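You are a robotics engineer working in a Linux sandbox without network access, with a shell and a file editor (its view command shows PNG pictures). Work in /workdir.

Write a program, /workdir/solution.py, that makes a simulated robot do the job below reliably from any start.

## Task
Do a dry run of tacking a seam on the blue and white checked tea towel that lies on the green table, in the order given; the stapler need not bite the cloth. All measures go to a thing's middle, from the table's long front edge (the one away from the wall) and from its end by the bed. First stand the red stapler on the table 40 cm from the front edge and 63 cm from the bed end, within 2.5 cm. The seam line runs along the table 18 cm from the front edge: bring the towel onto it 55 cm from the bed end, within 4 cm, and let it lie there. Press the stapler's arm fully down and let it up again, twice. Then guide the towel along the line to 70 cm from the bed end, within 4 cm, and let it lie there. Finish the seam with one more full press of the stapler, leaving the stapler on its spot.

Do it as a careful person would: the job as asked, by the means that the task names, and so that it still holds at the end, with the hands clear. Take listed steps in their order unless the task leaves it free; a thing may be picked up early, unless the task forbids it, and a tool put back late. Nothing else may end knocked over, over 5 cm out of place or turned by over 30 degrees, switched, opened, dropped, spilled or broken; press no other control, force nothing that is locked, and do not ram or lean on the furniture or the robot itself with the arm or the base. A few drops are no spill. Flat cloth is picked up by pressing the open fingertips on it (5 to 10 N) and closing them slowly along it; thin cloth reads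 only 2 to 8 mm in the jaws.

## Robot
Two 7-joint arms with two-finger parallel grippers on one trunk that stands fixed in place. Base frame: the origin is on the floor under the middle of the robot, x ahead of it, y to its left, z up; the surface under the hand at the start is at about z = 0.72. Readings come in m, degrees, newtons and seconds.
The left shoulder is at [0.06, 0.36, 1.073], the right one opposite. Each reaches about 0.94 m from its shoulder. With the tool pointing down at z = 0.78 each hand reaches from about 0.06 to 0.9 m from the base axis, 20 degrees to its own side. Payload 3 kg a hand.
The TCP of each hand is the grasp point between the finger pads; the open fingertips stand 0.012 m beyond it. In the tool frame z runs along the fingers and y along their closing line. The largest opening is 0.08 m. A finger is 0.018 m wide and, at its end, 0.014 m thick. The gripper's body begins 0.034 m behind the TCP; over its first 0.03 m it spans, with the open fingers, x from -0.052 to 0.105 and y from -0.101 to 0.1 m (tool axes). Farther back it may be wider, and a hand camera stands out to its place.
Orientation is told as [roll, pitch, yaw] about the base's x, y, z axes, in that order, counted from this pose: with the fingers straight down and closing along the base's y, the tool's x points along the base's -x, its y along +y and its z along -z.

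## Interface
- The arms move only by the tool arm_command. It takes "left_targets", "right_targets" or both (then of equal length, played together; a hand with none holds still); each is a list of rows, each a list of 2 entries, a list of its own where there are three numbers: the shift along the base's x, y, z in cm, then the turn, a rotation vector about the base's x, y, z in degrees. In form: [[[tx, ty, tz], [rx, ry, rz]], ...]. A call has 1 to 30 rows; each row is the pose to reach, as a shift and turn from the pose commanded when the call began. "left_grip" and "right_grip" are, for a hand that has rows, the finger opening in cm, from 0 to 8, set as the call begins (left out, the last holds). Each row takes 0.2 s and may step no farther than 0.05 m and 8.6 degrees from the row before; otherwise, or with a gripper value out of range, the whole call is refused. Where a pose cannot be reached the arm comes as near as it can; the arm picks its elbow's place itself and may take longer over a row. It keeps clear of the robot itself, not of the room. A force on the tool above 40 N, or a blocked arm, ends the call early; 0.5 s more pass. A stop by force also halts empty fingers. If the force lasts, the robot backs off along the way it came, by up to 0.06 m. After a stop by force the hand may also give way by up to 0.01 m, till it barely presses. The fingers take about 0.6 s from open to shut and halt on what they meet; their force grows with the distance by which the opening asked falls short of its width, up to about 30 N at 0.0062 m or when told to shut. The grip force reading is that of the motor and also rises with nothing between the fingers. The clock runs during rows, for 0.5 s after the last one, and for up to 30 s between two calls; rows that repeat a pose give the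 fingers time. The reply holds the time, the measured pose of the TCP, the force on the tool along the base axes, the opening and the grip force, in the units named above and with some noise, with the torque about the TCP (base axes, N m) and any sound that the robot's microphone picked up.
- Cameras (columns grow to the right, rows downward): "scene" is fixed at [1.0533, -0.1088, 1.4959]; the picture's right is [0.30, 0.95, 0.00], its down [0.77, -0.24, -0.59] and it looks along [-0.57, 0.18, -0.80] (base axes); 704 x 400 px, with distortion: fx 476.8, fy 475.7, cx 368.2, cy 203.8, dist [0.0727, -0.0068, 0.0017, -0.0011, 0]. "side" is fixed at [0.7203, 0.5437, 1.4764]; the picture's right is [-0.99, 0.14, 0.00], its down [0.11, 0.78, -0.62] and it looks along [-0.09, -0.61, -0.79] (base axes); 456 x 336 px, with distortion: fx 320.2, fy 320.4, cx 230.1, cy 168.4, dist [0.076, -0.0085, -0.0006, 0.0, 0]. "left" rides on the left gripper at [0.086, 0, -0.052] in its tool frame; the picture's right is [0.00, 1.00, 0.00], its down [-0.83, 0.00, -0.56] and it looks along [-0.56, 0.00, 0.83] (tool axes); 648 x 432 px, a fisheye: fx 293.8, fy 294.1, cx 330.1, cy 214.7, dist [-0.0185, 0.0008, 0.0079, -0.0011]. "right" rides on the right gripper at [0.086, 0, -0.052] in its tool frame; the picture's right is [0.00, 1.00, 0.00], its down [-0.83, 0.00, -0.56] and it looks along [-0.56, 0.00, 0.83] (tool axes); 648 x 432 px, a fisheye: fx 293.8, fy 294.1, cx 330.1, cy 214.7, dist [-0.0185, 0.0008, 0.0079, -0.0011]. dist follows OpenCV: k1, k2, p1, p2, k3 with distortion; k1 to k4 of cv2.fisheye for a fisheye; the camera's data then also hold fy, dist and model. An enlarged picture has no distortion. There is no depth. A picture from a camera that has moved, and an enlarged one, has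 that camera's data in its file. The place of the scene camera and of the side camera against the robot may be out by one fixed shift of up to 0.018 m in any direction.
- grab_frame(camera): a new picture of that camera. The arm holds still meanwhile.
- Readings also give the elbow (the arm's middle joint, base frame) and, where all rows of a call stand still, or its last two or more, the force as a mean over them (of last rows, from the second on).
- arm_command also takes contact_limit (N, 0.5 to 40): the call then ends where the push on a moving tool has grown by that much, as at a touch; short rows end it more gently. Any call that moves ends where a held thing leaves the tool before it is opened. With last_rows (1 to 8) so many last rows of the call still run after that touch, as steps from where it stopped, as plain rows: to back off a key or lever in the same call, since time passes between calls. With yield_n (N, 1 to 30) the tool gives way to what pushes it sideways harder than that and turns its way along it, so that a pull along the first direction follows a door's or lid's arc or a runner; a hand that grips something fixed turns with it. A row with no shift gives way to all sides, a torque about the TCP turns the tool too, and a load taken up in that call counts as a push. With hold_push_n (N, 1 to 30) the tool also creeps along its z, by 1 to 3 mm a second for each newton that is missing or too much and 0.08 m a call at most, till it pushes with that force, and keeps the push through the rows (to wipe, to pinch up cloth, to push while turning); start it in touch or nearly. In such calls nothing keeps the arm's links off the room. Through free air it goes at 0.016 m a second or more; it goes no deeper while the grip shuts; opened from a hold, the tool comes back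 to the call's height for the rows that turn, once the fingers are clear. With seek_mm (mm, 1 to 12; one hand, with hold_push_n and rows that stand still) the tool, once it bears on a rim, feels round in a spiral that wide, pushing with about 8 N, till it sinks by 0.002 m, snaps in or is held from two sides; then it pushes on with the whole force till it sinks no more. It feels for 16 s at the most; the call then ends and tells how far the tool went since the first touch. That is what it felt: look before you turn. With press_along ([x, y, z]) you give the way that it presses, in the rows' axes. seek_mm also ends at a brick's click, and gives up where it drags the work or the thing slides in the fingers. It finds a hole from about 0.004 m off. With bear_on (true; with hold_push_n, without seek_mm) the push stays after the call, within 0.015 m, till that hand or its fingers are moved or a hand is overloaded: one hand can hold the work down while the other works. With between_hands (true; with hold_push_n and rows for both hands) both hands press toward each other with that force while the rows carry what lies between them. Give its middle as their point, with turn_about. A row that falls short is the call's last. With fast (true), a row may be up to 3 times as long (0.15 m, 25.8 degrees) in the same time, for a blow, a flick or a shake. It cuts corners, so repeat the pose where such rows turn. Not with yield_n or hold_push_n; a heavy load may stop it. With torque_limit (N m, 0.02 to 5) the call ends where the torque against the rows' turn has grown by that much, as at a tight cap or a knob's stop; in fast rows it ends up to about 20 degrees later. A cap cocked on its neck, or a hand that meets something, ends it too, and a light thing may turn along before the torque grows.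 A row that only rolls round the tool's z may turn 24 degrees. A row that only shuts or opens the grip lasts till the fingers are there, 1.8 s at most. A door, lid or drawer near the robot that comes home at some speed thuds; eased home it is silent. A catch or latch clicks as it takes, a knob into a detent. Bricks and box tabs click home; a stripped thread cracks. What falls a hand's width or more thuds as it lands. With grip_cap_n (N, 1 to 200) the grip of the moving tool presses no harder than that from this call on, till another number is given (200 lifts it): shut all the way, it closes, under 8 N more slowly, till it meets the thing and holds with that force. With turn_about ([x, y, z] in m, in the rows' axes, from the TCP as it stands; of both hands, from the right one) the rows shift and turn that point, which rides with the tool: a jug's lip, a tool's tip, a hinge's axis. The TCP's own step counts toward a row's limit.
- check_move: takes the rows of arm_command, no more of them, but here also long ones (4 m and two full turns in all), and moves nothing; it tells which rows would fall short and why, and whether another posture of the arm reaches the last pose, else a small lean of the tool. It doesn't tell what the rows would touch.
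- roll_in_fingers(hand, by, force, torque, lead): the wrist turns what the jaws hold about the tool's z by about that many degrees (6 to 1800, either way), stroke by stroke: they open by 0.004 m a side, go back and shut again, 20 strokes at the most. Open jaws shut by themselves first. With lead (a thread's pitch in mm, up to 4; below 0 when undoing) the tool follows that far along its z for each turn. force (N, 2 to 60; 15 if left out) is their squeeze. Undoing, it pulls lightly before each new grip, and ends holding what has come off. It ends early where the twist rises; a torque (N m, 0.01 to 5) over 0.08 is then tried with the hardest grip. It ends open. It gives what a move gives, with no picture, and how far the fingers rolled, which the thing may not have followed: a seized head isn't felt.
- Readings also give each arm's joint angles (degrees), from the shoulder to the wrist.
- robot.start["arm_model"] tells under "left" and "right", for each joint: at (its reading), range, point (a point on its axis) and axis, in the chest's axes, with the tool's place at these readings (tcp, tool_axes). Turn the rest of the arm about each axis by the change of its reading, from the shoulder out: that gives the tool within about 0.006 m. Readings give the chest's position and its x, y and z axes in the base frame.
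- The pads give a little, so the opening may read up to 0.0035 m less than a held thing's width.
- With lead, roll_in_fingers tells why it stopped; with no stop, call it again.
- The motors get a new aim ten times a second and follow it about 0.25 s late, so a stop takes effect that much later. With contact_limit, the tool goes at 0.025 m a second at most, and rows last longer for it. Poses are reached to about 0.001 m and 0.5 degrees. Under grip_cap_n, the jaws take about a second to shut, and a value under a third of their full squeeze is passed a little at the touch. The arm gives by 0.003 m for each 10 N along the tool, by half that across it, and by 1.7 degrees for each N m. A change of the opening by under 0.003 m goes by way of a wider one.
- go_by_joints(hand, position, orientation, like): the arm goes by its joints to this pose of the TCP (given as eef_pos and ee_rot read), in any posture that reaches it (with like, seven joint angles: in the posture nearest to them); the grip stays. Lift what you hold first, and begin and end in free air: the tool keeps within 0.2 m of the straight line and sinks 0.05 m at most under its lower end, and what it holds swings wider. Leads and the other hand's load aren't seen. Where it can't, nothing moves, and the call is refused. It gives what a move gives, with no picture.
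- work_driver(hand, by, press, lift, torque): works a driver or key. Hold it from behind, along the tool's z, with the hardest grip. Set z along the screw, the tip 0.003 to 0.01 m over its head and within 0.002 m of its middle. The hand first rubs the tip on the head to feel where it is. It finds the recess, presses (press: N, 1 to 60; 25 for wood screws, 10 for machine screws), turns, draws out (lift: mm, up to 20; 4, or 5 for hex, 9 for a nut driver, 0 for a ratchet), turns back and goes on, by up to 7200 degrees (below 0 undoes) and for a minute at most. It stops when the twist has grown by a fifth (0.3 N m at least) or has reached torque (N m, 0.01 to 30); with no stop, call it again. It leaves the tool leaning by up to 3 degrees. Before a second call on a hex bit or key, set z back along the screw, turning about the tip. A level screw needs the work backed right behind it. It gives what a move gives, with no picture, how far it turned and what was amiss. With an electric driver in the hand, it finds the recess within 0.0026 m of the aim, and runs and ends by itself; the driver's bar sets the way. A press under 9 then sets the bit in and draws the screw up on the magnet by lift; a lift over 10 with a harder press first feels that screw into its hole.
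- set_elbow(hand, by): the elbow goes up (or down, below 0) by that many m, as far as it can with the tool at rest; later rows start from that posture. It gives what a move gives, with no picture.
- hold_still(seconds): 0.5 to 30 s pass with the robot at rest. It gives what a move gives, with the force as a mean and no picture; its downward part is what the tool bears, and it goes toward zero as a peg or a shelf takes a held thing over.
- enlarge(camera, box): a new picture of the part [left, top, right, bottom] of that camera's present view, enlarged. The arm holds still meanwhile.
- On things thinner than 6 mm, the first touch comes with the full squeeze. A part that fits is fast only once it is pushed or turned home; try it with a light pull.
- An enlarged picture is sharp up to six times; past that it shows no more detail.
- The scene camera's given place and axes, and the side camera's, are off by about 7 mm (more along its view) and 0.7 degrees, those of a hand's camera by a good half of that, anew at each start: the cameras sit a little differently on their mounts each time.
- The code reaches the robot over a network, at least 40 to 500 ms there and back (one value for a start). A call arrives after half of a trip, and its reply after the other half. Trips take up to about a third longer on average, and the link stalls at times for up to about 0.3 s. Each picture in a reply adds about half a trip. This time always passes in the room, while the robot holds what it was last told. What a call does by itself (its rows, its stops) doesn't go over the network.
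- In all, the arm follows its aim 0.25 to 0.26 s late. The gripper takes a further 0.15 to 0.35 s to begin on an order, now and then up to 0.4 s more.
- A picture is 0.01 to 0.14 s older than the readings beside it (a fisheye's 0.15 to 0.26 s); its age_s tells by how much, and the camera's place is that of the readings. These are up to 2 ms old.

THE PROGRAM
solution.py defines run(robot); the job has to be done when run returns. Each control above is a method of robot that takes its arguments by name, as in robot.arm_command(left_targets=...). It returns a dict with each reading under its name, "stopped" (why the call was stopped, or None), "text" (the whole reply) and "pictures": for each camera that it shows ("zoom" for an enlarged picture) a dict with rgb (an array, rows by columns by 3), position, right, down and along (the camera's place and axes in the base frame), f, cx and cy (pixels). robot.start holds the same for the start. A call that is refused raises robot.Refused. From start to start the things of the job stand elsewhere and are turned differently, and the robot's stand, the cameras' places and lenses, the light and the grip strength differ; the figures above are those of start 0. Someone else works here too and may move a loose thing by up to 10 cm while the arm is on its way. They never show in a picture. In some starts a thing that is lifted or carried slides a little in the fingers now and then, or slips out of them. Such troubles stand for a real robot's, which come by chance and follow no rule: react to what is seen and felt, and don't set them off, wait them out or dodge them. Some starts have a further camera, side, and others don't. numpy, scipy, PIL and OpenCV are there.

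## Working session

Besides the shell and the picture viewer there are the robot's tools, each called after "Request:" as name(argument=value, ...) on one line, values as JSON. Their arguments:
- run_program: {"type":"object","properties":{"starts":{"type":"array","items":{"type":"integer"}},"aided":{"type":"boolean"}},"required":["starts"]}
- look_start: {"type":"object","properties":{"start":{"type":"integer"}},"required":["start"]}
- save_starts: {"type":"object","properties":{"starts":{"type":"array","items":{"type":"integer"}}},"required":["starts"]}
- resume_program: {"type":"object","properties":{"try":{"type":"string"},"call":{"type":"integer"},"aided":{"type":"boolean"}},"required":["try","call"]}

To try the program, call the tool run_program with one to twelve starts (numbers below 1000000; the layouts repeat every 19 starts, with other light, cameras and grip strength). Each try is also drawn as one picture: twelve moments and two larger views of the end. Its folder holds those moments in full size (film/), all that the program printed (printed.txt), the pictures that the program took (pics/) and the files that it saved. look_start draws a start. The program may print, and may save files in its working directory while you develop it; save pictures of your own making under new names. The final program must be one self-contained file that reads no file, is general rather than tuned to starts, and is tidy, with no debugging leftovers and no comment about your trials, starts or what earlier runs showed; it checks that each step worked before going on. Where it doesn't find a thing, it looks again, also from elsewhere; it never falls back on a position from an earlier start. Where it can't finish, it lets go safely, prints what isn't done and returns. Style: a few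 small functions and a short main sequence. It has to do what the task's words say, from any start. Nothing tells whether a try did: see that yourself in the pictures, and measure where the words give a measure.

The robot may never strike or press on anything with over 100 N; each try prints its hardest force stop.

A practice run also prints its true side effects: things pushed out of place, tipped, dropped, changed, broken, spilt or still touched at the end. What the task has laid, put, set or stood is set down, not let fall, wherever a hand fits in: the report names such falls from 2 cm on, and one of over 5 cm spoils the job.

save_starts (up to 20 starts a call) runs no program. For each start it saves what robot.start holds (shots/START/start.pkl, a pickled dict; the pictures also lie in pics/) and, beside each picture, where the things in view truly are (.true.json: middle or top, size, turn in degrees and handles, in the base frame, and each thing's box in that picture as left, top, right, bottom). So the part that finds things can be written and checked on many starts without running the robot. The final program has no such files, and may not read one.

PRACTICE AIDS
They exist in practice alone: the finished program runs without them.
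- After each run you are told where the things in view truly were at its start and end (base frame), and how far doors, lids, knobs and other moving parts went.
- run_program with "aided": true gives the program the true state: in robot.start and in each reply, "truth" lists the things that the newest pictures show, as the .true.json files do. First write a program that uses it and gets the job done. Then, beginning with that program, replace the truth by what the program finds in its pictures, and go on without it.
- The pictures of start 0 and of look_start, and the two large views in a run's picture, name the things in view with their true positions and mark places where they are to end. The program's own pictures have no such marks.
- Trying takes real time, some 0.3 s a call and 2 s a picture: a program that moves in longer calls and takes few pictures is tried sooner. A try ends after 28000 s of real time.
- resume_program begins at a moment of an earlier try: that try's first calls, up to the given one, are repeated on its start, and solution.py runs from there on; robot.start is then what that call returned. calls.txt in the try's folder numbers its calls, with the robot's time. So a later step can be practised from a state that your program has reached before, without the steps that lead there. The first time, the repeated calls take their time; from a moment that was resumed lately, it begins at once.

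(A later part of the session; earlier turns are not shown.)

Request:
run_program(starts=[1,2,3,6,7,10,11,12,13,15,16,17], aided=true)

```text
start 1: the program ran to its end; ended at 205 s after 97 calls; force stops 0; side effects: none; picture: runs/010_start1/film.png
truly, at the start (base frame, m): stapler middle [0.459, -0.118, 0.736], turned 0.0 degrees; green table top [0.717, 0.035, 0.72], turned -90.0 degrees; tea towel middle [0.56, 0.342, 0.723], its own corners [[0.393, 0.456, 0.721], [0.395, 0.451, 0.723], [0.402, 0.452, 0.724], [0.406, 0.452, 0.726]], 26% lying open; stapler arm middle [0.46, -0.118, 0.761], turned to -0.0 degrees (shut 0.0, open 9.0); index card middle [0.565, -0.36, 0.72], turned -88.0 degrees; index card middle [0.658, -0.365, 0.72], turned -94.0 degrees; rubber stamp middle [0.735, -0.37, 0.759], turned -82.0 degrees
truly, at the end (base frame, m): stapler middle [0.755, 0.014, 0.736], turned 85.0 degrees; green table top [0.717, 0.035, 0.72], turned -90.0 degrees; tea towel middle [0.526, -0.045, 0.723], its own corners [[0.361, 0.071, 0.721], [0.362, 0.066, 0.723], [0.369, 0.067, 0.724], [0.374, 0.067, 0.726]], 26% lying open; stapler arm middle [0.755, 0.016, 0.761], turned to -0.0 degrees (shut 0.0, open 9.0); index card middle [0.565, -0.36, 0.72], turned -88.0 degrees; ink pad middle [0.65, -0.51, 0.728], turned -90.0 degrees
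truly, parts that move: stapler arm turns from 0 (shut) to 9 (open) degrees: -0 at the start, -0 to 9 on the way, -0 at the end; front half of issue eighteen turns from 0 (shut) to 178 (open) degrees: -0 at the start, -0 to -0 on the way, -0 at the end; front half of issue sixteen turns from 0 (shut) to 178 (open) degrees: -0 at the start, -0 to -0 on the way, -0 at the end; front half of issue seventeen turns from 0 (shut) to 178 (open) degrees: -0 at the start, -0 to -0 on the way, -0 at the end; front half of issue fifteen turns from 0 (shut) to 178 (open) degrees: -0 at the start, -0 to -0 on the way, -0 at the end; front half of issue fourteen turns from 0 (shut) to 178 (open) degrees: -0 at the start, -0 to -0 on the way, -0 at the end

start 2: the program ran to its end; ended at 161 s after 89 calls; force stops 0; side effects: none; picture: runs/010_start2/film.png
truly, at the start (base frame, m): stapler middle [0.54, -0.118, 0.736], turned 0.0 degrees; green table top [0.717, 0.135, 0.72], turned -90.0 degrees; tea towel middle [0.56, 0.442, 0.723], its own corners [[0.393, 0.556, 0.721], [0.395, 0.551, 0.723], [0.402, 0.552, 0.724], [0.406, 0.552, 0.726]], 26% lying open; stapler arm middle [0.541, -0.118, 0.761], turned to -0.0 degrees (shut 0.0, open 9.0); index card middle [0.704, -0.26, 0.72], turned -88.0 degrees; index card middle [0.797, -0.265, 0.72], turned -94.0 degrees; rubber stamp middle [0.874, -0.27, 0.759], turned -82.0 degrees; ink pad middle [0.789, -0.41, 0.728], turned -90.0 degrees
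truly, at the end (base frame, m): stapler middle [0.759, 0.129, 0.736], turned -86.0 degrees; green table top [0.717, 0.135, 0.72], turned -90.0 degrees; tea towel middle [0.527, 0.054, 0.723], its own corners [[0.36, 0.167, 0.721], [0.362, 0.163, 0.723], [0.368, 0.164, 0.724], [0.373, 0.164, 0.726]], 26% lying open; stapler arm middle [0.759, 0.128, 0.761], turned to -0.0 degrees (shut 0.0, open 9.0)
truly, parts that move: stapler arm turns from 0 (shut) to 9 (open) degrees: -0 at the start, -0 to 9 on the way, -0 at the end; front half of issue eighteen turns from 0 (shut) to 178 (open) degrees: -0 at the start, -0 to -0 on the way, -0 at the end; front half of issue sixteen turns from 0 (shut) to 178 (open) degrees: -0 at the start, -0 to -0 on the way, -0 at the end; front half of issue seventeen turns from 0 (shut) to 178 (open) degrees: -0 at the start, -0 to -0 on the way, -0 at the end; front half of issue fifteen turns from 0 (shut) to 178 (open) degrees: -0 at the start, -0 to -0 on the way, -0 at the end; front half of issue fourteen turns from 0 (shut) to 178 (open) degrees: -0 at the start, -0 to -0 on the way, -0 at the end

start 3: the program ran to its end; ended at 101 s after 54 calls; force stops 0; side effects: none; picture: runs/010_start3/film.png
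truly, at the start (base frame, m): stapler middle [0.487, 0.014, 0.736], turned 0.0 degrees; green table top [0.767, 0.135, 0.72], turned -90.0 degrees; tea towel middle [0.61, 0.442, 0.723], its own corners [[0.443, 0.556, 0.721], [0.445, 0.551, 0.723], [0.452, 0.552, 0.724], [0.456, 0.552, 0.726]], 26% lying open; stapler arm middle [0.488, 0.014, 0.761], turned to -0.0 degrees (shut 0.0, open 9.0); index card middle [0.715, -0.128, 0.72], turned -88.0 degrees; index card middle [0.808, -0.133, 0.72], turned -94.0 degrees; ink pad middle [0.8, -0.278, 0.728], turned -90.0 degrees; rubber stamp middle [0.885, -0.138, 0.759], turned -82.0 degrees
truly, at the end (base frame, m): stapler middle [0.8, 0.081, 0.736], turned -87.0 degrees; green table top [0.767, 0.135, 0.72], turned -90.0 degrees; tea towel middle [0.576, 0.205, 0.723], its own corners [[0.41, 0.319, 0.721], [0.412, 0.314, 0.723], [0.419, 0.316, 0.724], [0.423, 0.315, 0.726]], 27% lying open; stapler arm middle [0.8, 0.08, 0.761], turned to -0.0 degrees (shut 0.0, open 9.0); front half of issue eighteen middle [1.0, 0.295, 0.724], turned to -0.0 degrees (shut 0.0, open 178.0); magazine middle [1.0, 0.295, 0.721], turned -87.0 degrees; front half of issue sixteen middle [1.076, 0.265, 0.734], turned to -0.0 degrees (shut 0.0, open 178.0); magazine middle [1.076, 0.265, 0.731], turned -138.0 degrees; index card middle [0.808, -0.133, 0.72], turned -94.0 degrees; rubber stamp middle [0.885, -0.138, 0.759], turned -82.0 degrees; front half of issue seventeen middle [1.083, 0.314, 0.729], turned to -0.0 degrees (shut 0.0, open 178.0); index card middle [0.715, -0.128, 0.72], turned -88.0 degrees; front half of issue fourteen middle [1.119, 0.337, 0.744], turned to -0.0 degrees (shut 0.0, open 178.0); front half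 of issue fifteen middle [1.116, 0.34, 0.739], turned to -0.0 degrees (shut 0.0, open 178.0); magazine middle [1.119, 0.337, 0.741], turned -144.0 degrees; magazine middle [1.116, 0.34, 0.736], turned -143.0 degrees
truly, parts that move: stapler arm turns from 0 (shut) to 9 (open) degrees: -0 at the start, -0 to 0.1 on the way, -0 at the end; front half of issue eighteen turns from 0 (shut) to 178 (open) degrees: -0 at the start, -0 to -0 on the way, -0 at the end; front half of issue sixteen turns from 0 (shut) to 178 (open) degrees: -0 at the start, -0 to -0 on the way, -0 at the end; front half of issue seventeen turns from 0 (shut) to 178 (open) degrees: -0 at the start, -0 to -0 on the way, -0 at the end; front half of issue fifteen turns from 0 (shut) to 178 (open) degrees: -0 at the start, -0 to -0 on the way, -0 at the end; front half of issue fourteen turns from 0 (shut) to 178 (open) degrees: -0 at the start, -0 to -0 on the way, -0 at the end
Stopped: the stapler's arm did not go fully down. Not done: press twice; guide the towel along the line; press once more; check the result.

start 6: the program ran to its end; ended at 138 s after 75 calls; force stops 0; side effects: none; picture: runs/010_start6/film.png
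truly, at the start (base frame, m): stapler middle [0.539, -0.472, 0.736], turned 0.0 degrees; green table top [0.667, 0.035, 0.72], turned -90.0 degrees; tea towel middle [0.51, 0.342, 0.723], its own corners [[0.343, 0.456, 0.721], [0.345, 0.451, 0.723], [0.352, 0.452, 0.724], [0.356, 0.452, 0.726]], 26% lying open; stapler arm middle [0.54, -0.472, 0.761], turned to -0.0 degrees (shut 0.0, open 9.0); index card middle [0.663, -0.36, 0.72], turned -88.0 degrees; index card middle [0.756, -0.365, 0.72], turned -94.0 degrees; ink pad middle [0.748, -0.51, 0.728], turned -90.0 degrees; rubber stamp middle [0.833, -0.37, 0.759], turned -82.0 degrees
truly, at the end (base frame, m): stapler middle [0.708, 0.024, 0.736], turned 84.0 degrees; green table top [0.667, 0.035, 0.72], turned -90.0 degrees; tea towel middle [0.51, 0.342, 0.723], its own corners [[0.343, 0.456, 0.721], [0.345, 0.451, 0.723], [0.352, 0.452, 0.724], [0.356, 0.452, 0.726]], 26% lying open; stapler arm middle [0.708, 0.026, 0.761], turned to -0.0 degrees (shut 0.0, open 9.0); front half of issue eighteen middle [0.9, 0.195, 0.724], turned to -0.0 degrees (shut 0.0, open 178.0); magazine middle [0.9, 0.195, 0.721], turned -87.0 degrees
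truly, parts that move: stapler arm turns from 0 (shut) to 9 (open) degrees: -0 at the start, -0 to 0.5 on the way, -0 at the end; front half of issue eighteen turns from 0 (shut) to 178 (open) degrees: -0 at the start, -0 to -0 on the way, -0 at the end; front half of issue sixteen turns from 0 (shut) to 178 (open) degrees: -0 at the start, -0 to -0 on the way, -0 at the end; front half of issue seventeen turns from 0 (shut) to 178 (open) degrees: -0 at the start, -0 to -0 on the way, -0 at the end; front half of issue fifteen turns from 0 (shut) to 178 (open) degrees: -0 at the start, -0 to -0 on the way, -0 at the end; front half of issue fourteen turns from 0 (shut) to 178 (open) degrees: -0 at the start, -0 to -0 on the way, -0 at the end
Stopped: the towel does not lie at its stop. Not done: bring the towel onto the seam line; press twice; guide the towel along the line; press once more; check the result.

start 7: the program ran to its end; ended at 165 s after 95 calls; force stops 0; side effects: none; picture: runs/010_start7/film.png
truly, at the start (base frame, m): stapler middle [0.422, 0.011, 0.736], turned 0.0 degrees; green table top [0.716, 0.036, 0.72], turned -90.0 degrees; tea towel middle [0.56, 0.342, 0.723], its own corners [[0.393, 0.456, 0.721], [0.395, 0.451, 0.723], [0.402, 0.452, 0.724], [0.406, 0.452, 0.726]], 26% lying open; stapler arm middle [0.423, 0.011, 0.761], turned to -0.0 degrees (shut 0.0, open 9.0); index card middle [0.665, -0.27, 0.72], turned -88.0 degrees; index card middle [0.758, -0.275, 0.72], turned -94.0 degrees; ink pad middle [0.75, -0.42, 0.728], turned -90.0 degrees; rubber stamp middle [0.835, -0.28, 0.759], turned -82.0 degrees
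truly, at the end (base frame, m): stapler middle [0.757, 0.021, 0.736], turned -85.0 degrees; green table top [0.716, 0.036, 0.72], turned -90.0 degrees; tea towel middle [0.53, -0.047, 0.723], its own corners [[0.365, 0.069, 0.721], [0.366, 0.064, 0.723], [0.373, 0.065, 0.724], [0.378, 0.065, 0.726]], 27% lying open; stapler arm middle [0.758, 0.019, 0.761], turned to -0.0 degrees (shut 0.0, open 9.0)
truly, parts that move: stapler arm turns from 0 (shut) to 9 (open) degrees: -0 at the start, -0 to 9 on the way, -0 at the end; front half of issue eighteen turns from 0 (shut) to 178 (open) degrees: -0 at the start, -0 to -0 on the way, -0 at the end; front half of issue sixteen turns from 0 (shut) to 178 (open) degrees: -0 at the start, -0 to -0 on the way, -0 at the end; front half of issue seventeen turns from 0 (shut) to 178 (open) degrees: -0 at the start, -0 to -0 on the way, -0 at the end; front half of issue fifteen turns from 0 (shut) to 178 (open) degrees: -0 at the start, -0 to -0 on the way, -0 at the end; front half of issue fourteen turns from 0 (shut) to 178 (open) degrees: -0 at the start, -0 to -0 on the way, -0 at the end

start 10: the program ran to its end; ended at 173 s after 79 calls; force stops 0; side effects: none; picture: runs/010_start10/film.png
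truly, at the start (base frame, m): stapler middle [0.408, -0.031, 0.736], turned 0.0 degrees; green table top [0.717, 0.135, 0.72], turned -90.0 degrees; tea towel middle [0.56, 0.442, 0.723], its own corners [[0.393, 0.556, 0.721], [0.395, 0.551, 0.723], [0.402, 0.552, 0.724], [0.406, 0.552, 0.726]], 26% lying open; stapler arm middle [0.409, -0.031, 0.761], turned to -0.0 degrees (shut 0.0, open 9.0); index card middle [0.665, -0.195, 0.72], turned -88.0 degrees; index card middle [0.758, -0.2, 0.72], turned -94.0 degrees; ink pad middle [0.75, -0.345, 0.728], turned -90.0 degrees; rubber stamp middle [0.835, -0.205, 0.759], turned -82.0 degrees
truly, at the end (base frame, m): stapler middle [0.756, 0.122, 0.736], turned -85.0 degrees; green table top [0.717, 0.135, 0.72], turned -90.0 degrees; tea towel middle [0.526, 0.055, 0.723], its own corners [[0.358, 0.168, 0.721], [0.36, 0.163, 0.723], [0.367, 0.164, 0.724], [0.372, 0.164, 0.726]], 26% lying open; stapler arm middle [0.756, 0.12, 0.761], turned to -0.0 degrees (shut 0.0, open 9.0)
truly, parts that move: stapler arm turns from 0 (shut) to 9 (open) degrees: -0 at the start, -0 to 9 on the way, -0 at the end; front half of issue eighteen turns from 0 (shut) to 178 (open) degrees: -0 at the start, -0 to -0 on the way, -0 at the end; front half of issue sixteen turns from 0 (shut) to 178 (open) degrees: -0 at the start, -0 to -0 on the way, -0 at the end; front half of issue seventeen turns from 0 (shut) to 178 (open) degrees: -0 at the start, -0 to -0 on the way, -0 at the end; front half of issue fifteen turns from 0 (shut) to 178 (open) degrees: -0 at the start, -0 to -0 on the way, -0 at the end; front half of issue fourteen turns from 0 (shut) to 178 (open) degrees: -0 at the start, -0 to -0 on the way,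 -0 at the end

start 11: the program ran to its end; ended at 209 s after 114 calls; force stops 0; side effects: none; picture: runs/010_start11/film.png
truly, at the start (base frame, m): stapler middle [0.52, -0.087, 0.736], turned 0.0 degrees; green table top [0.767, 0.035, 0.72], turned -90.0 degrees; tea towel middle [0.61, 0.342, 0.723], its own corners [[0.443, 0.456, 0.721], [0.445, 0.451, 0.723], [0.452, 0.452, 0.724], [0.456, 0.452, 0.726]], 26% lying open; stapler arm middle [0.521, -0.087, 0.761], turned to -0.0 degrees (shut 0.0, open 9.0); index card middle [0.715, -0.293, 0.72], turned -88.0 degrees; index card middle [0.808, -0.298, 0.72], turned -94.0 degrees; ink pad middle [0.8, -0.443, 0.728], turned -90.0 degrees; rubber stamp middle [0.885, -0.303, 0.759], turned -82.0 degrees
truly, at the end (base frame, m): stapler middle [0.807, 0.021, 0.736], turned -70.0 degrees; green table top [0.767, 0.035, 0.72], turned -90.0 degrees; tea towel middle [0.574, -0.045, 0.723], its own corners [[0.408, 0.069, 0.721], [0.409, 0.064, 0.723], [0.416, 0.066, 0.724], [0.421, 0.065, 0.726]], 26% lying open; stapler arm middle [0.807, 0.02, 0.761], turned to -0.0 degrees (shut 0.0, open 9.0)
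truly, parts that move: stapler arm turns from 0 (shut) to 9 (open) degrees: -0 at the start, -0 to 9 on the way, -0 at the end; front half of issue eighteen turns from 0 (shut) to 178 (open) degrees: -0 at the start, -0 to -0 on the way, -0 at the end; front half of issue sixteen turns from 0 (shut) to 178 (open) degrees: -0 at the start, -0 to -0 on the way, -0 at the end; front half of issue seventeen turns from 0 (shut) to 178 (open) degrees: -0 at the start, -0 to -0 on the way, -0 at the end; front half of issue fifteen turns from 0 (shut) to 178 (open) degrees: -0 at the start, -0 to -0 on the way, -0 at the end; front half of issue fourteen turns from 0 (shut) to 178 (open) degrees: -0 at the start, -0 to -0 on the way, -0 at the end

start 12: the program ran to its end; ended at 141 s after 80 calls; force stops 0; side effects: none; picture: runs/010_start12/film.png
truly, at the start (base frame, m): stapler middle [0.457, 0.138, 0.736], turned 0.0 degrees; green table top [0.717, 0.085, 0.72], turned -90.0 degrees; tea towel middle [0.56, 0.392, 0.723], its own corners [[0.393, 0.506, 0.721], [0.395, 0.501, 0.723], [0.402, 0.502, 0.724], [0.406, 0.502, 0.726]], 26% lying open; stapler arm middle [0.458, 0.138, 0.761], turned to -0.0 degrees (shut 0.0, open 9.0); index card middle [0.665, -0.114, 0.72], turned -88.0 degrees; index card middle [0.758, -0.119, 0.72], turned -94.0 degrees; ink pad middle [0.75, -0.264, 0.728], turned -90.0 degrees; rubber stamp middle [0.835, -0.124, 0.759], turned -82.0 degrees
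truly, at the end (base frame, m): stapler middle [0.756, 0.079, 0.736], turned -84.0 degrees; green table top [0.717, 0.085, 0.72], turned -90.0 degrees; tea towel middle [0.53, 0.005, 0.723], its own corners [[0.364, 0.119, 0.721], [0.365, 0.114, 0.723], [0.372, 0.115, 0.724], [0.377, 0.115, 0.726]], 26% lying open; stapler arm middle [0.757, 0.077, 0.761], turned to -0.0 degrees (shut 0.0, open 9.0)
truly, parts that move: stapler arm turns from 0 (shut) to 9 (open) degrees: -0 at the start, -0 to 9 on the way, -0 at the end; front half of issue eighteen turns from 0 (shut) to 178 (open) degrees: -0 at the start, -0 to -0 on the way, -0 at the end; front half of issue sixteen turns from 0 (shut) to 178 (open) degrees: -0 at the start, -0 to -0 on the way, -0 at the end; front half of issue seventeen turns from 0 (shut) to 178 (open) degrees: -0 at the start, -0 to -0 on the way, -0 at the end; front half of issue fifteen turns from 0 (shut) to 178 (open) degrees: -0 at the start, -0 to -0 on the way, -0 at the end; front half of issue fourteen turns from 0 (shut) to 178 (open) degrees: -0 at the start, -0 to -0 on the way, -0 at the end

start 13: the program ran to its end; ended at 139 s after 80 calls; force stops 0; side effects: none; picture: runs/010_start13/film.png
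truly, at the start (base frame, m): stapler middle [0.659, 0.026, 0.736], turned 0.0 degrees; green table top [0.667, 0.136, 0.72], turned -90.0 degrees; tea towel middle [0.51, 0.442, 0.723], its own corners [[0.343, 0.556, 0.721], [0.345, 0.551, 0.723], [0.352, 0.552, 0.724], [0.356, 0.552, 0.726]], 26% lying open; stapler arm middle [0.66, 0.026, 0.761], turned to -0.0 degrees (shut 0.0, open 9.0); ink pad middle [0.7, -0.219, 0.728], turned -90.0 degrees; index card middle [0.615, -0.069, 0.72], turned -88.0 degrees; index card middle [0.708, -0.074, 0.72], turned -94.0 degrees; rubber stamp middle [0.785, -0.079, 0.759], turned -82.0 degrees; plastic basket middle [0.915, -0.129, 0.769], turned -88.0 degrees
truly, at the end (base frame, m): stapler middle [0.706, 0.122, 0.736], turned -85.0 degrees; green table top [0.667, 0.136, 0.72], turned -90.0 degrees; tea towel middle [0.478, 0.053, 0.723], its own corners [[0.311, 0.166, 0.721], [0.313, 0.162, 0.723], [0.319, 0.163, 0.724], [0.324, 0.163, 0.726]], 26% lying open; stapler arm middle [0.706, 0.121, 0.761], turned to -0.0 degrees (shut 0.0, open 9.0)
truly, parts that move: stapler arm turns from 0 (shut) to 9 (open) degrees: -0 at the start, -0 to 9 on the way, -0 at the end; front half of issue eighteen turns from 0 (shut) to 178 (open) degrees: -0 at the start, -0 to -0 on the way, -0 at the end; front half of issue sixteen turns from 0 (shut) to 178 (open) degrees: -0 at the start, -0 to -0 on the way, -0 at the end; front half of issue seventeen turns from 0 (shut) to 178 (open) degrees: -0 at the start, -0 to -0 on the way, -0 at the end; front half of issue fifteen turns from 0 (shut) to 178 (open) degrees: -0 at the start, -0 to -0 on the way, -0 at the end; front half of issue fourteen turns from 0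 (shut) to 178 (open) degrees: -0 at the start, -0 to -0 on the way, -0 at the end

start 15: the program ran to its end; ended at 170 s after 92 calls; force stops 0; side effects: none; picture: runs/010_start15/film.png
truly, at the start (base frame, m): stapler middle [0.526, -0.23, 0.736], turned 0.0 degrees; green table top [0.767, 0.086, 0.72], turned -90.0 degrees; tea towel middle [0.61, 0.392, 0.723], its own corners [[0.443, 0.506, 0.721], [0.445, 0.501, 0.723], [0.452, 0.502, 0.724], [0.456, 0.502, 0.726]], 26% lying open; stapler arm middle [0.527, -0.23, 0.761], turned to -0.0 degrees (shut 0.0, open 9.0); ink pad middle [0.8, -0.283, 0.728], turned -90.0 degrees; index card middle [0.715, -0.133, 0.72], turned -88.0 degrees; index card middle [0.808, -0.138, 0.72], turned -94.0 degrees; rubber stamp middle [0.885, -0.143, 0.759], turned -82.0 degrees
truly, at the end (base frame, m): stapler middle [0.81, 0.076, 0.736], turned -84.0 degrees; green table top [0.767, 0.086, 0.72], turned -90.0 degrees; tea towel middle [0.578, 0.003, 0.723], its own corners [[0.411, 0.116, 0.721], [0.412, 0.111, 0.723], [0.419, 0.112, 0.724], [0.424, 0.112, 0.726]], 26% lying open; stapler arm middle [0.811, 0.075, 0.761], turned to -0.0 degrees (shut 0.0, open 9.0)
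truly, parts that move: stapler arm turns from 0 (shut) to 9 (open) degrees: -0 at the start, -0 to 9 on the way, -0 at the end; front half of issue eighteen turns from 0 (shut) to 178 (open) degrees: -0 at the start, -0 to -0 on the way, -0 at the end; front half of issue sixteen turns from 0 (shut) to 178 (open) degrees: -0 at the start, -0 to -0 on the way, -0 at the end; front half of issue seventeen turns from 0 (shut) to 178 (open) degrees: -0 at the start, -0 to -0 on the way, -0 at the end; front half of issue fifteen turns from 0 (shut) to 178 (open) degrees: -0 at the start, -0 to -0 on the way, -0 at the end; front half of issue fourteen turns from 0 (shut) to 178 (open) degrees: -0 at the start, -0 to -0 on the way, -0 at the end

start 16: the program ran to its end; ended at 203 s after 104 calls; force stops 0; side effects: none; picture: runs/010_start16/film.png
truly, at the start (base frame, m): stapler middle [0.435, -0.455, 0.736], turned 0.0 degrees; green table top [0.717, 0.085, 0.72], turned -90.0 degrees; tea towel middle [0.56, 0.392, 0.723], its own corners [[0.393, 0.506, 0.721], [0.395, 0.501, 0.723], [0.402, 0.502, 0.724], [0.406, 0.502, 0.726]], 26% lying open; stapler arm middle [0.436, -0.455, 0.761], turned to -0.0 degrees (shut 0.0, open 9.0); index card middle [0.635, -0.31, 0.72], turned -88.0 degrees; index card middle [0.728, -0.315, 0.72], turned -94.0 degrees; ink pad middle [0.72, -0.46, 0.728], turned -90.0 degrees; rubber stamp middle [0.805, -0.32, 0.759], turned -82.0 degrees
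truly, at the end (base frame, m): stapler middle [0.612, -0.175, 0.736], turned 46.0 degrees; green table top [0.717, 0.085, 0.72], turned -90.0 degrees; tea towel middle [0.56, 0.392, 0.723], its own corners [[0.393, 0.506, 0.721], [0.395, 0.501, 0.723], [0.402, 0.502, 0.724], [0.406, 0.502, 0.726]], 26% lying open; stapler arm middle [0.613, -0.174, 0.761], turned to -0.0 degrees (shut 0.0, open 9.0); index card middle [0.635, -0.31, 0.72], turned -88.0 degrees; index card middle [0.728, -0.315, 0.72], turned -94.0 degrees; rubber stamp middle [0.805, -0.32, 0.759], turned -82.0 degrees; ink pad middle [0.72, -0.46, 0.728], turned -90.0 degrees; plastic basket middle [0.935, -0.37, 0.769], turned -88.0 degrees
truly, parts that move: stapler arm turns from 0 (shut) to 9 (open) degrees: -0 at the start, -0 to 1 on the way, -0 at the end
Stopped: the stapler does not stand on its spot. Not done: stand the stapler on its spot; bring the towel onto the seam line; press twice; guide the towel along the line; press once more; check the result.

start 17: the program ran to its end; ended at 157 s after 90 calls; force stops 0; side effects: none; picture: runs/010_start17/film.png
truly, at the start (base frame, m): stapler middle [0.705, 0.115, 0.736], turned 0.0 degrees; green table top [0.767, 0.085, 0.72], turned -90.0 degrees; tea towel middle [0.61, 0.392, 0.723], its own corners [[0.443, 0.506, 0.721], [0.445, 0.501, 0.723], [0.452, 0.502, 0.724], [0.456, 0.502, 0.726]], 26% lying open; stapler arm middle [0.706, 0.115, 0.761], turned to -0.0 degrees (shut 0.0, open 9.0); index card middle [0.715, -0.125, 0.72], turned -88.0 degrees; index card middle [0.808, -0.13, 0.72], turned -94.0 degrees; ink pad middle [0.8, -0.275, 0.728], turned -90.0 degrees
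truly, at the end (base frame, m): stapler middle [0.804, 0.076, 0.736], turned -84.0 degrees; green table top [0.767, 0.085, 0.72], turned -90.0 degrees; tea towel middle [0.573, 0.006, 0.723], its own corners [[0.408, 0.121, 0.721], [0.409, 0.116, 0.723], [0.416, 0.118, 0.724], [0.421, 0.117, 0.726]], 26% lying open; stapler arm middle [0.804, 0.074, 0.761], turned to -0.0 degrees (shut 0.0, open 9.0)
truly, parts that move: stapler arm turns from 0 (shut) to 9 (open) degrees: -0 at the start, -0 to 9 on the way, -0 at the end; front half of issue eighteen turns from 0 (shut) to 178 (open) degrees: -0 at the start, -0 to -0 on the way, -0 at the end; front half of issue sixteen turns from 0 (shut) to 178 (open) degrees: -0 at the start, -0 to -0 on the way, -0 at the end; front half of issue seventeen turns from 0 (shut) to 178 (open) degrees: -0 at the start, -0 to -0 on the way, -0 at the end; front half of issue fifteen turns from 0 (shut) to 178 (open) degrees: -0 at the start, -0 to -0 on the way, -0 at the end; front half of issue fourteen turns from 0 (shut) to 178 (open) degrees: -0 at the start, -0 to -0 on the way, -0 at the end
```

```bash
cd /workdir; python3 dev/summ.py 010
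```

```text
1 1 t=205.0 carry-r slide MOVED-tea towel[ -33. -238.] (S[ 2. -2.] W[-5.  7.]) press-r:0.7744/16N press-r:0.7741/15N slide MOVED-tea towel[  -1. -149.] towel_unmoved False (S[ 3. -3.] W[-5.  8.]) press-r:0.7744/16N 
2 2 t=160.7 carry-l STOP: in row 2 (left hand): the held thing left the tool; the commanded pose is now t carry-l slide MOVED-tea towel[ -35. -241.] (S[ 7. 12.] W[-7.  4.]) press-l:0.7759/16N press-l:0.7756/14N slide MOVED-tea towel[   2. -147.] (S[ 7. 12.] W[-4.  7.]) press-l:0.7760/16N 
3 3 t=101.3 carry-l carry-l slide MOVED-tea towel[ -34. -237.] (S[ 5. 16.] W[-6.  8.]) press-l:0.7338/15N Stopped: the stapler's arm did not go fully down. Not done: press twice; guide the towel along the line; press once more; check the result.

6 6 t=138.1 carry-r slide towel_unmoved False slide towel_unmoved False slide towel_unmoved False slide towel_unmoved False slide towel_unmoved False slide towel_unmoved False Stopped: the towel does not lie at its stop. Not done: bring the towel onto the seam line; press twice; guide the towel along the line; press once more; check the result.

7 7 t=164.7 carry-l carry-l slide MOVED-tea towel[ -32. -241.] (S[6. 2.] W[-3.  3.]) press-l:0.7753/17N press-l:0.7750/16N slide MOVED-tea towel[   2. -148.] (S[6. 2.] W[-0.  5.]) press-l:0.7756/14N 
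10 10 t=172.4 carry-l slide MOVED-tea towel[ -32. -237.] (S[3. 4.] W[-4.  8.]) press-l:0.7755/16N press-l:0.7757/15N slide MOVED-tea towel[  -2. -150.] (S[4. 5.] W[-5.  8.]) press-l:0.7754/16N 
11 11 t=208.5 see_stapler None see_stapler None see_stapler None carry-l slide MOVED-tea towel[ -37. -237.] (S[5. 3.] W[-9.  8.]) press-l:0.7750/15N press-l:0.7749/15N slide MOVED-tea towel[   1. -150.] (S[5. 4.] W[-8.  8.]) press-l:0.7749/14N 
12 12 t=140.8 carry-l slide MOVED-tea towel[ -32. -240.] (S[ 4. 11.] W[-4.  5.]) press-l:0.7761/16N press-l:0.7761/15N slide MOVED-tea towel[   2. -147.] (S[ 4. 12.] W[-1.  8.]) press-l:0.7761/14N 
13 13 t=138.6 carry-l slide MOVED-tea towel[ -35. -236.] (S[3. 4.] W[-7.  8.]) press-l:0.7747/16N press-l:0.7748/15N slide MOVED-tea towel[   3. -153.] (S[4. 4.] W[-4.  5.]) press-l:0.7754/13N 
15 15 t=170.2 carry-r carry-l slide MOVED-tea towel[ -36. -239.] (S[8. 8.] W[-8.  5.]) press-l:0.7766/14N press-l:0.7759/15N slide MOVED-tea towel[   4. -150.] (S[8. 8.] W[-4.  5.]) press-l:0.7760/15N 
16 16 t=202.9 carry-r carry-r carry-r carry-r carry-r carry-r carry-r carry-r carry-r carry-r Stopped: the stapler does not stand on its spot. Not done: stand the stapler on its spot; bring the towel onto the seam line; press twice; guide the towel along the line; press once more; check the re
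17 17 t=156.8 carry-l carry-l slide MOVED-tea towel[ -38. -239.] (S[1. 8.] W[-10.   6.]) press-l:0.7746/16N press-l:0.7751/15N slide MOVED-tea towel[   1. -147.] (S[2. 8.] W[-9.  9.]) press-l:0.7751/15N 
```

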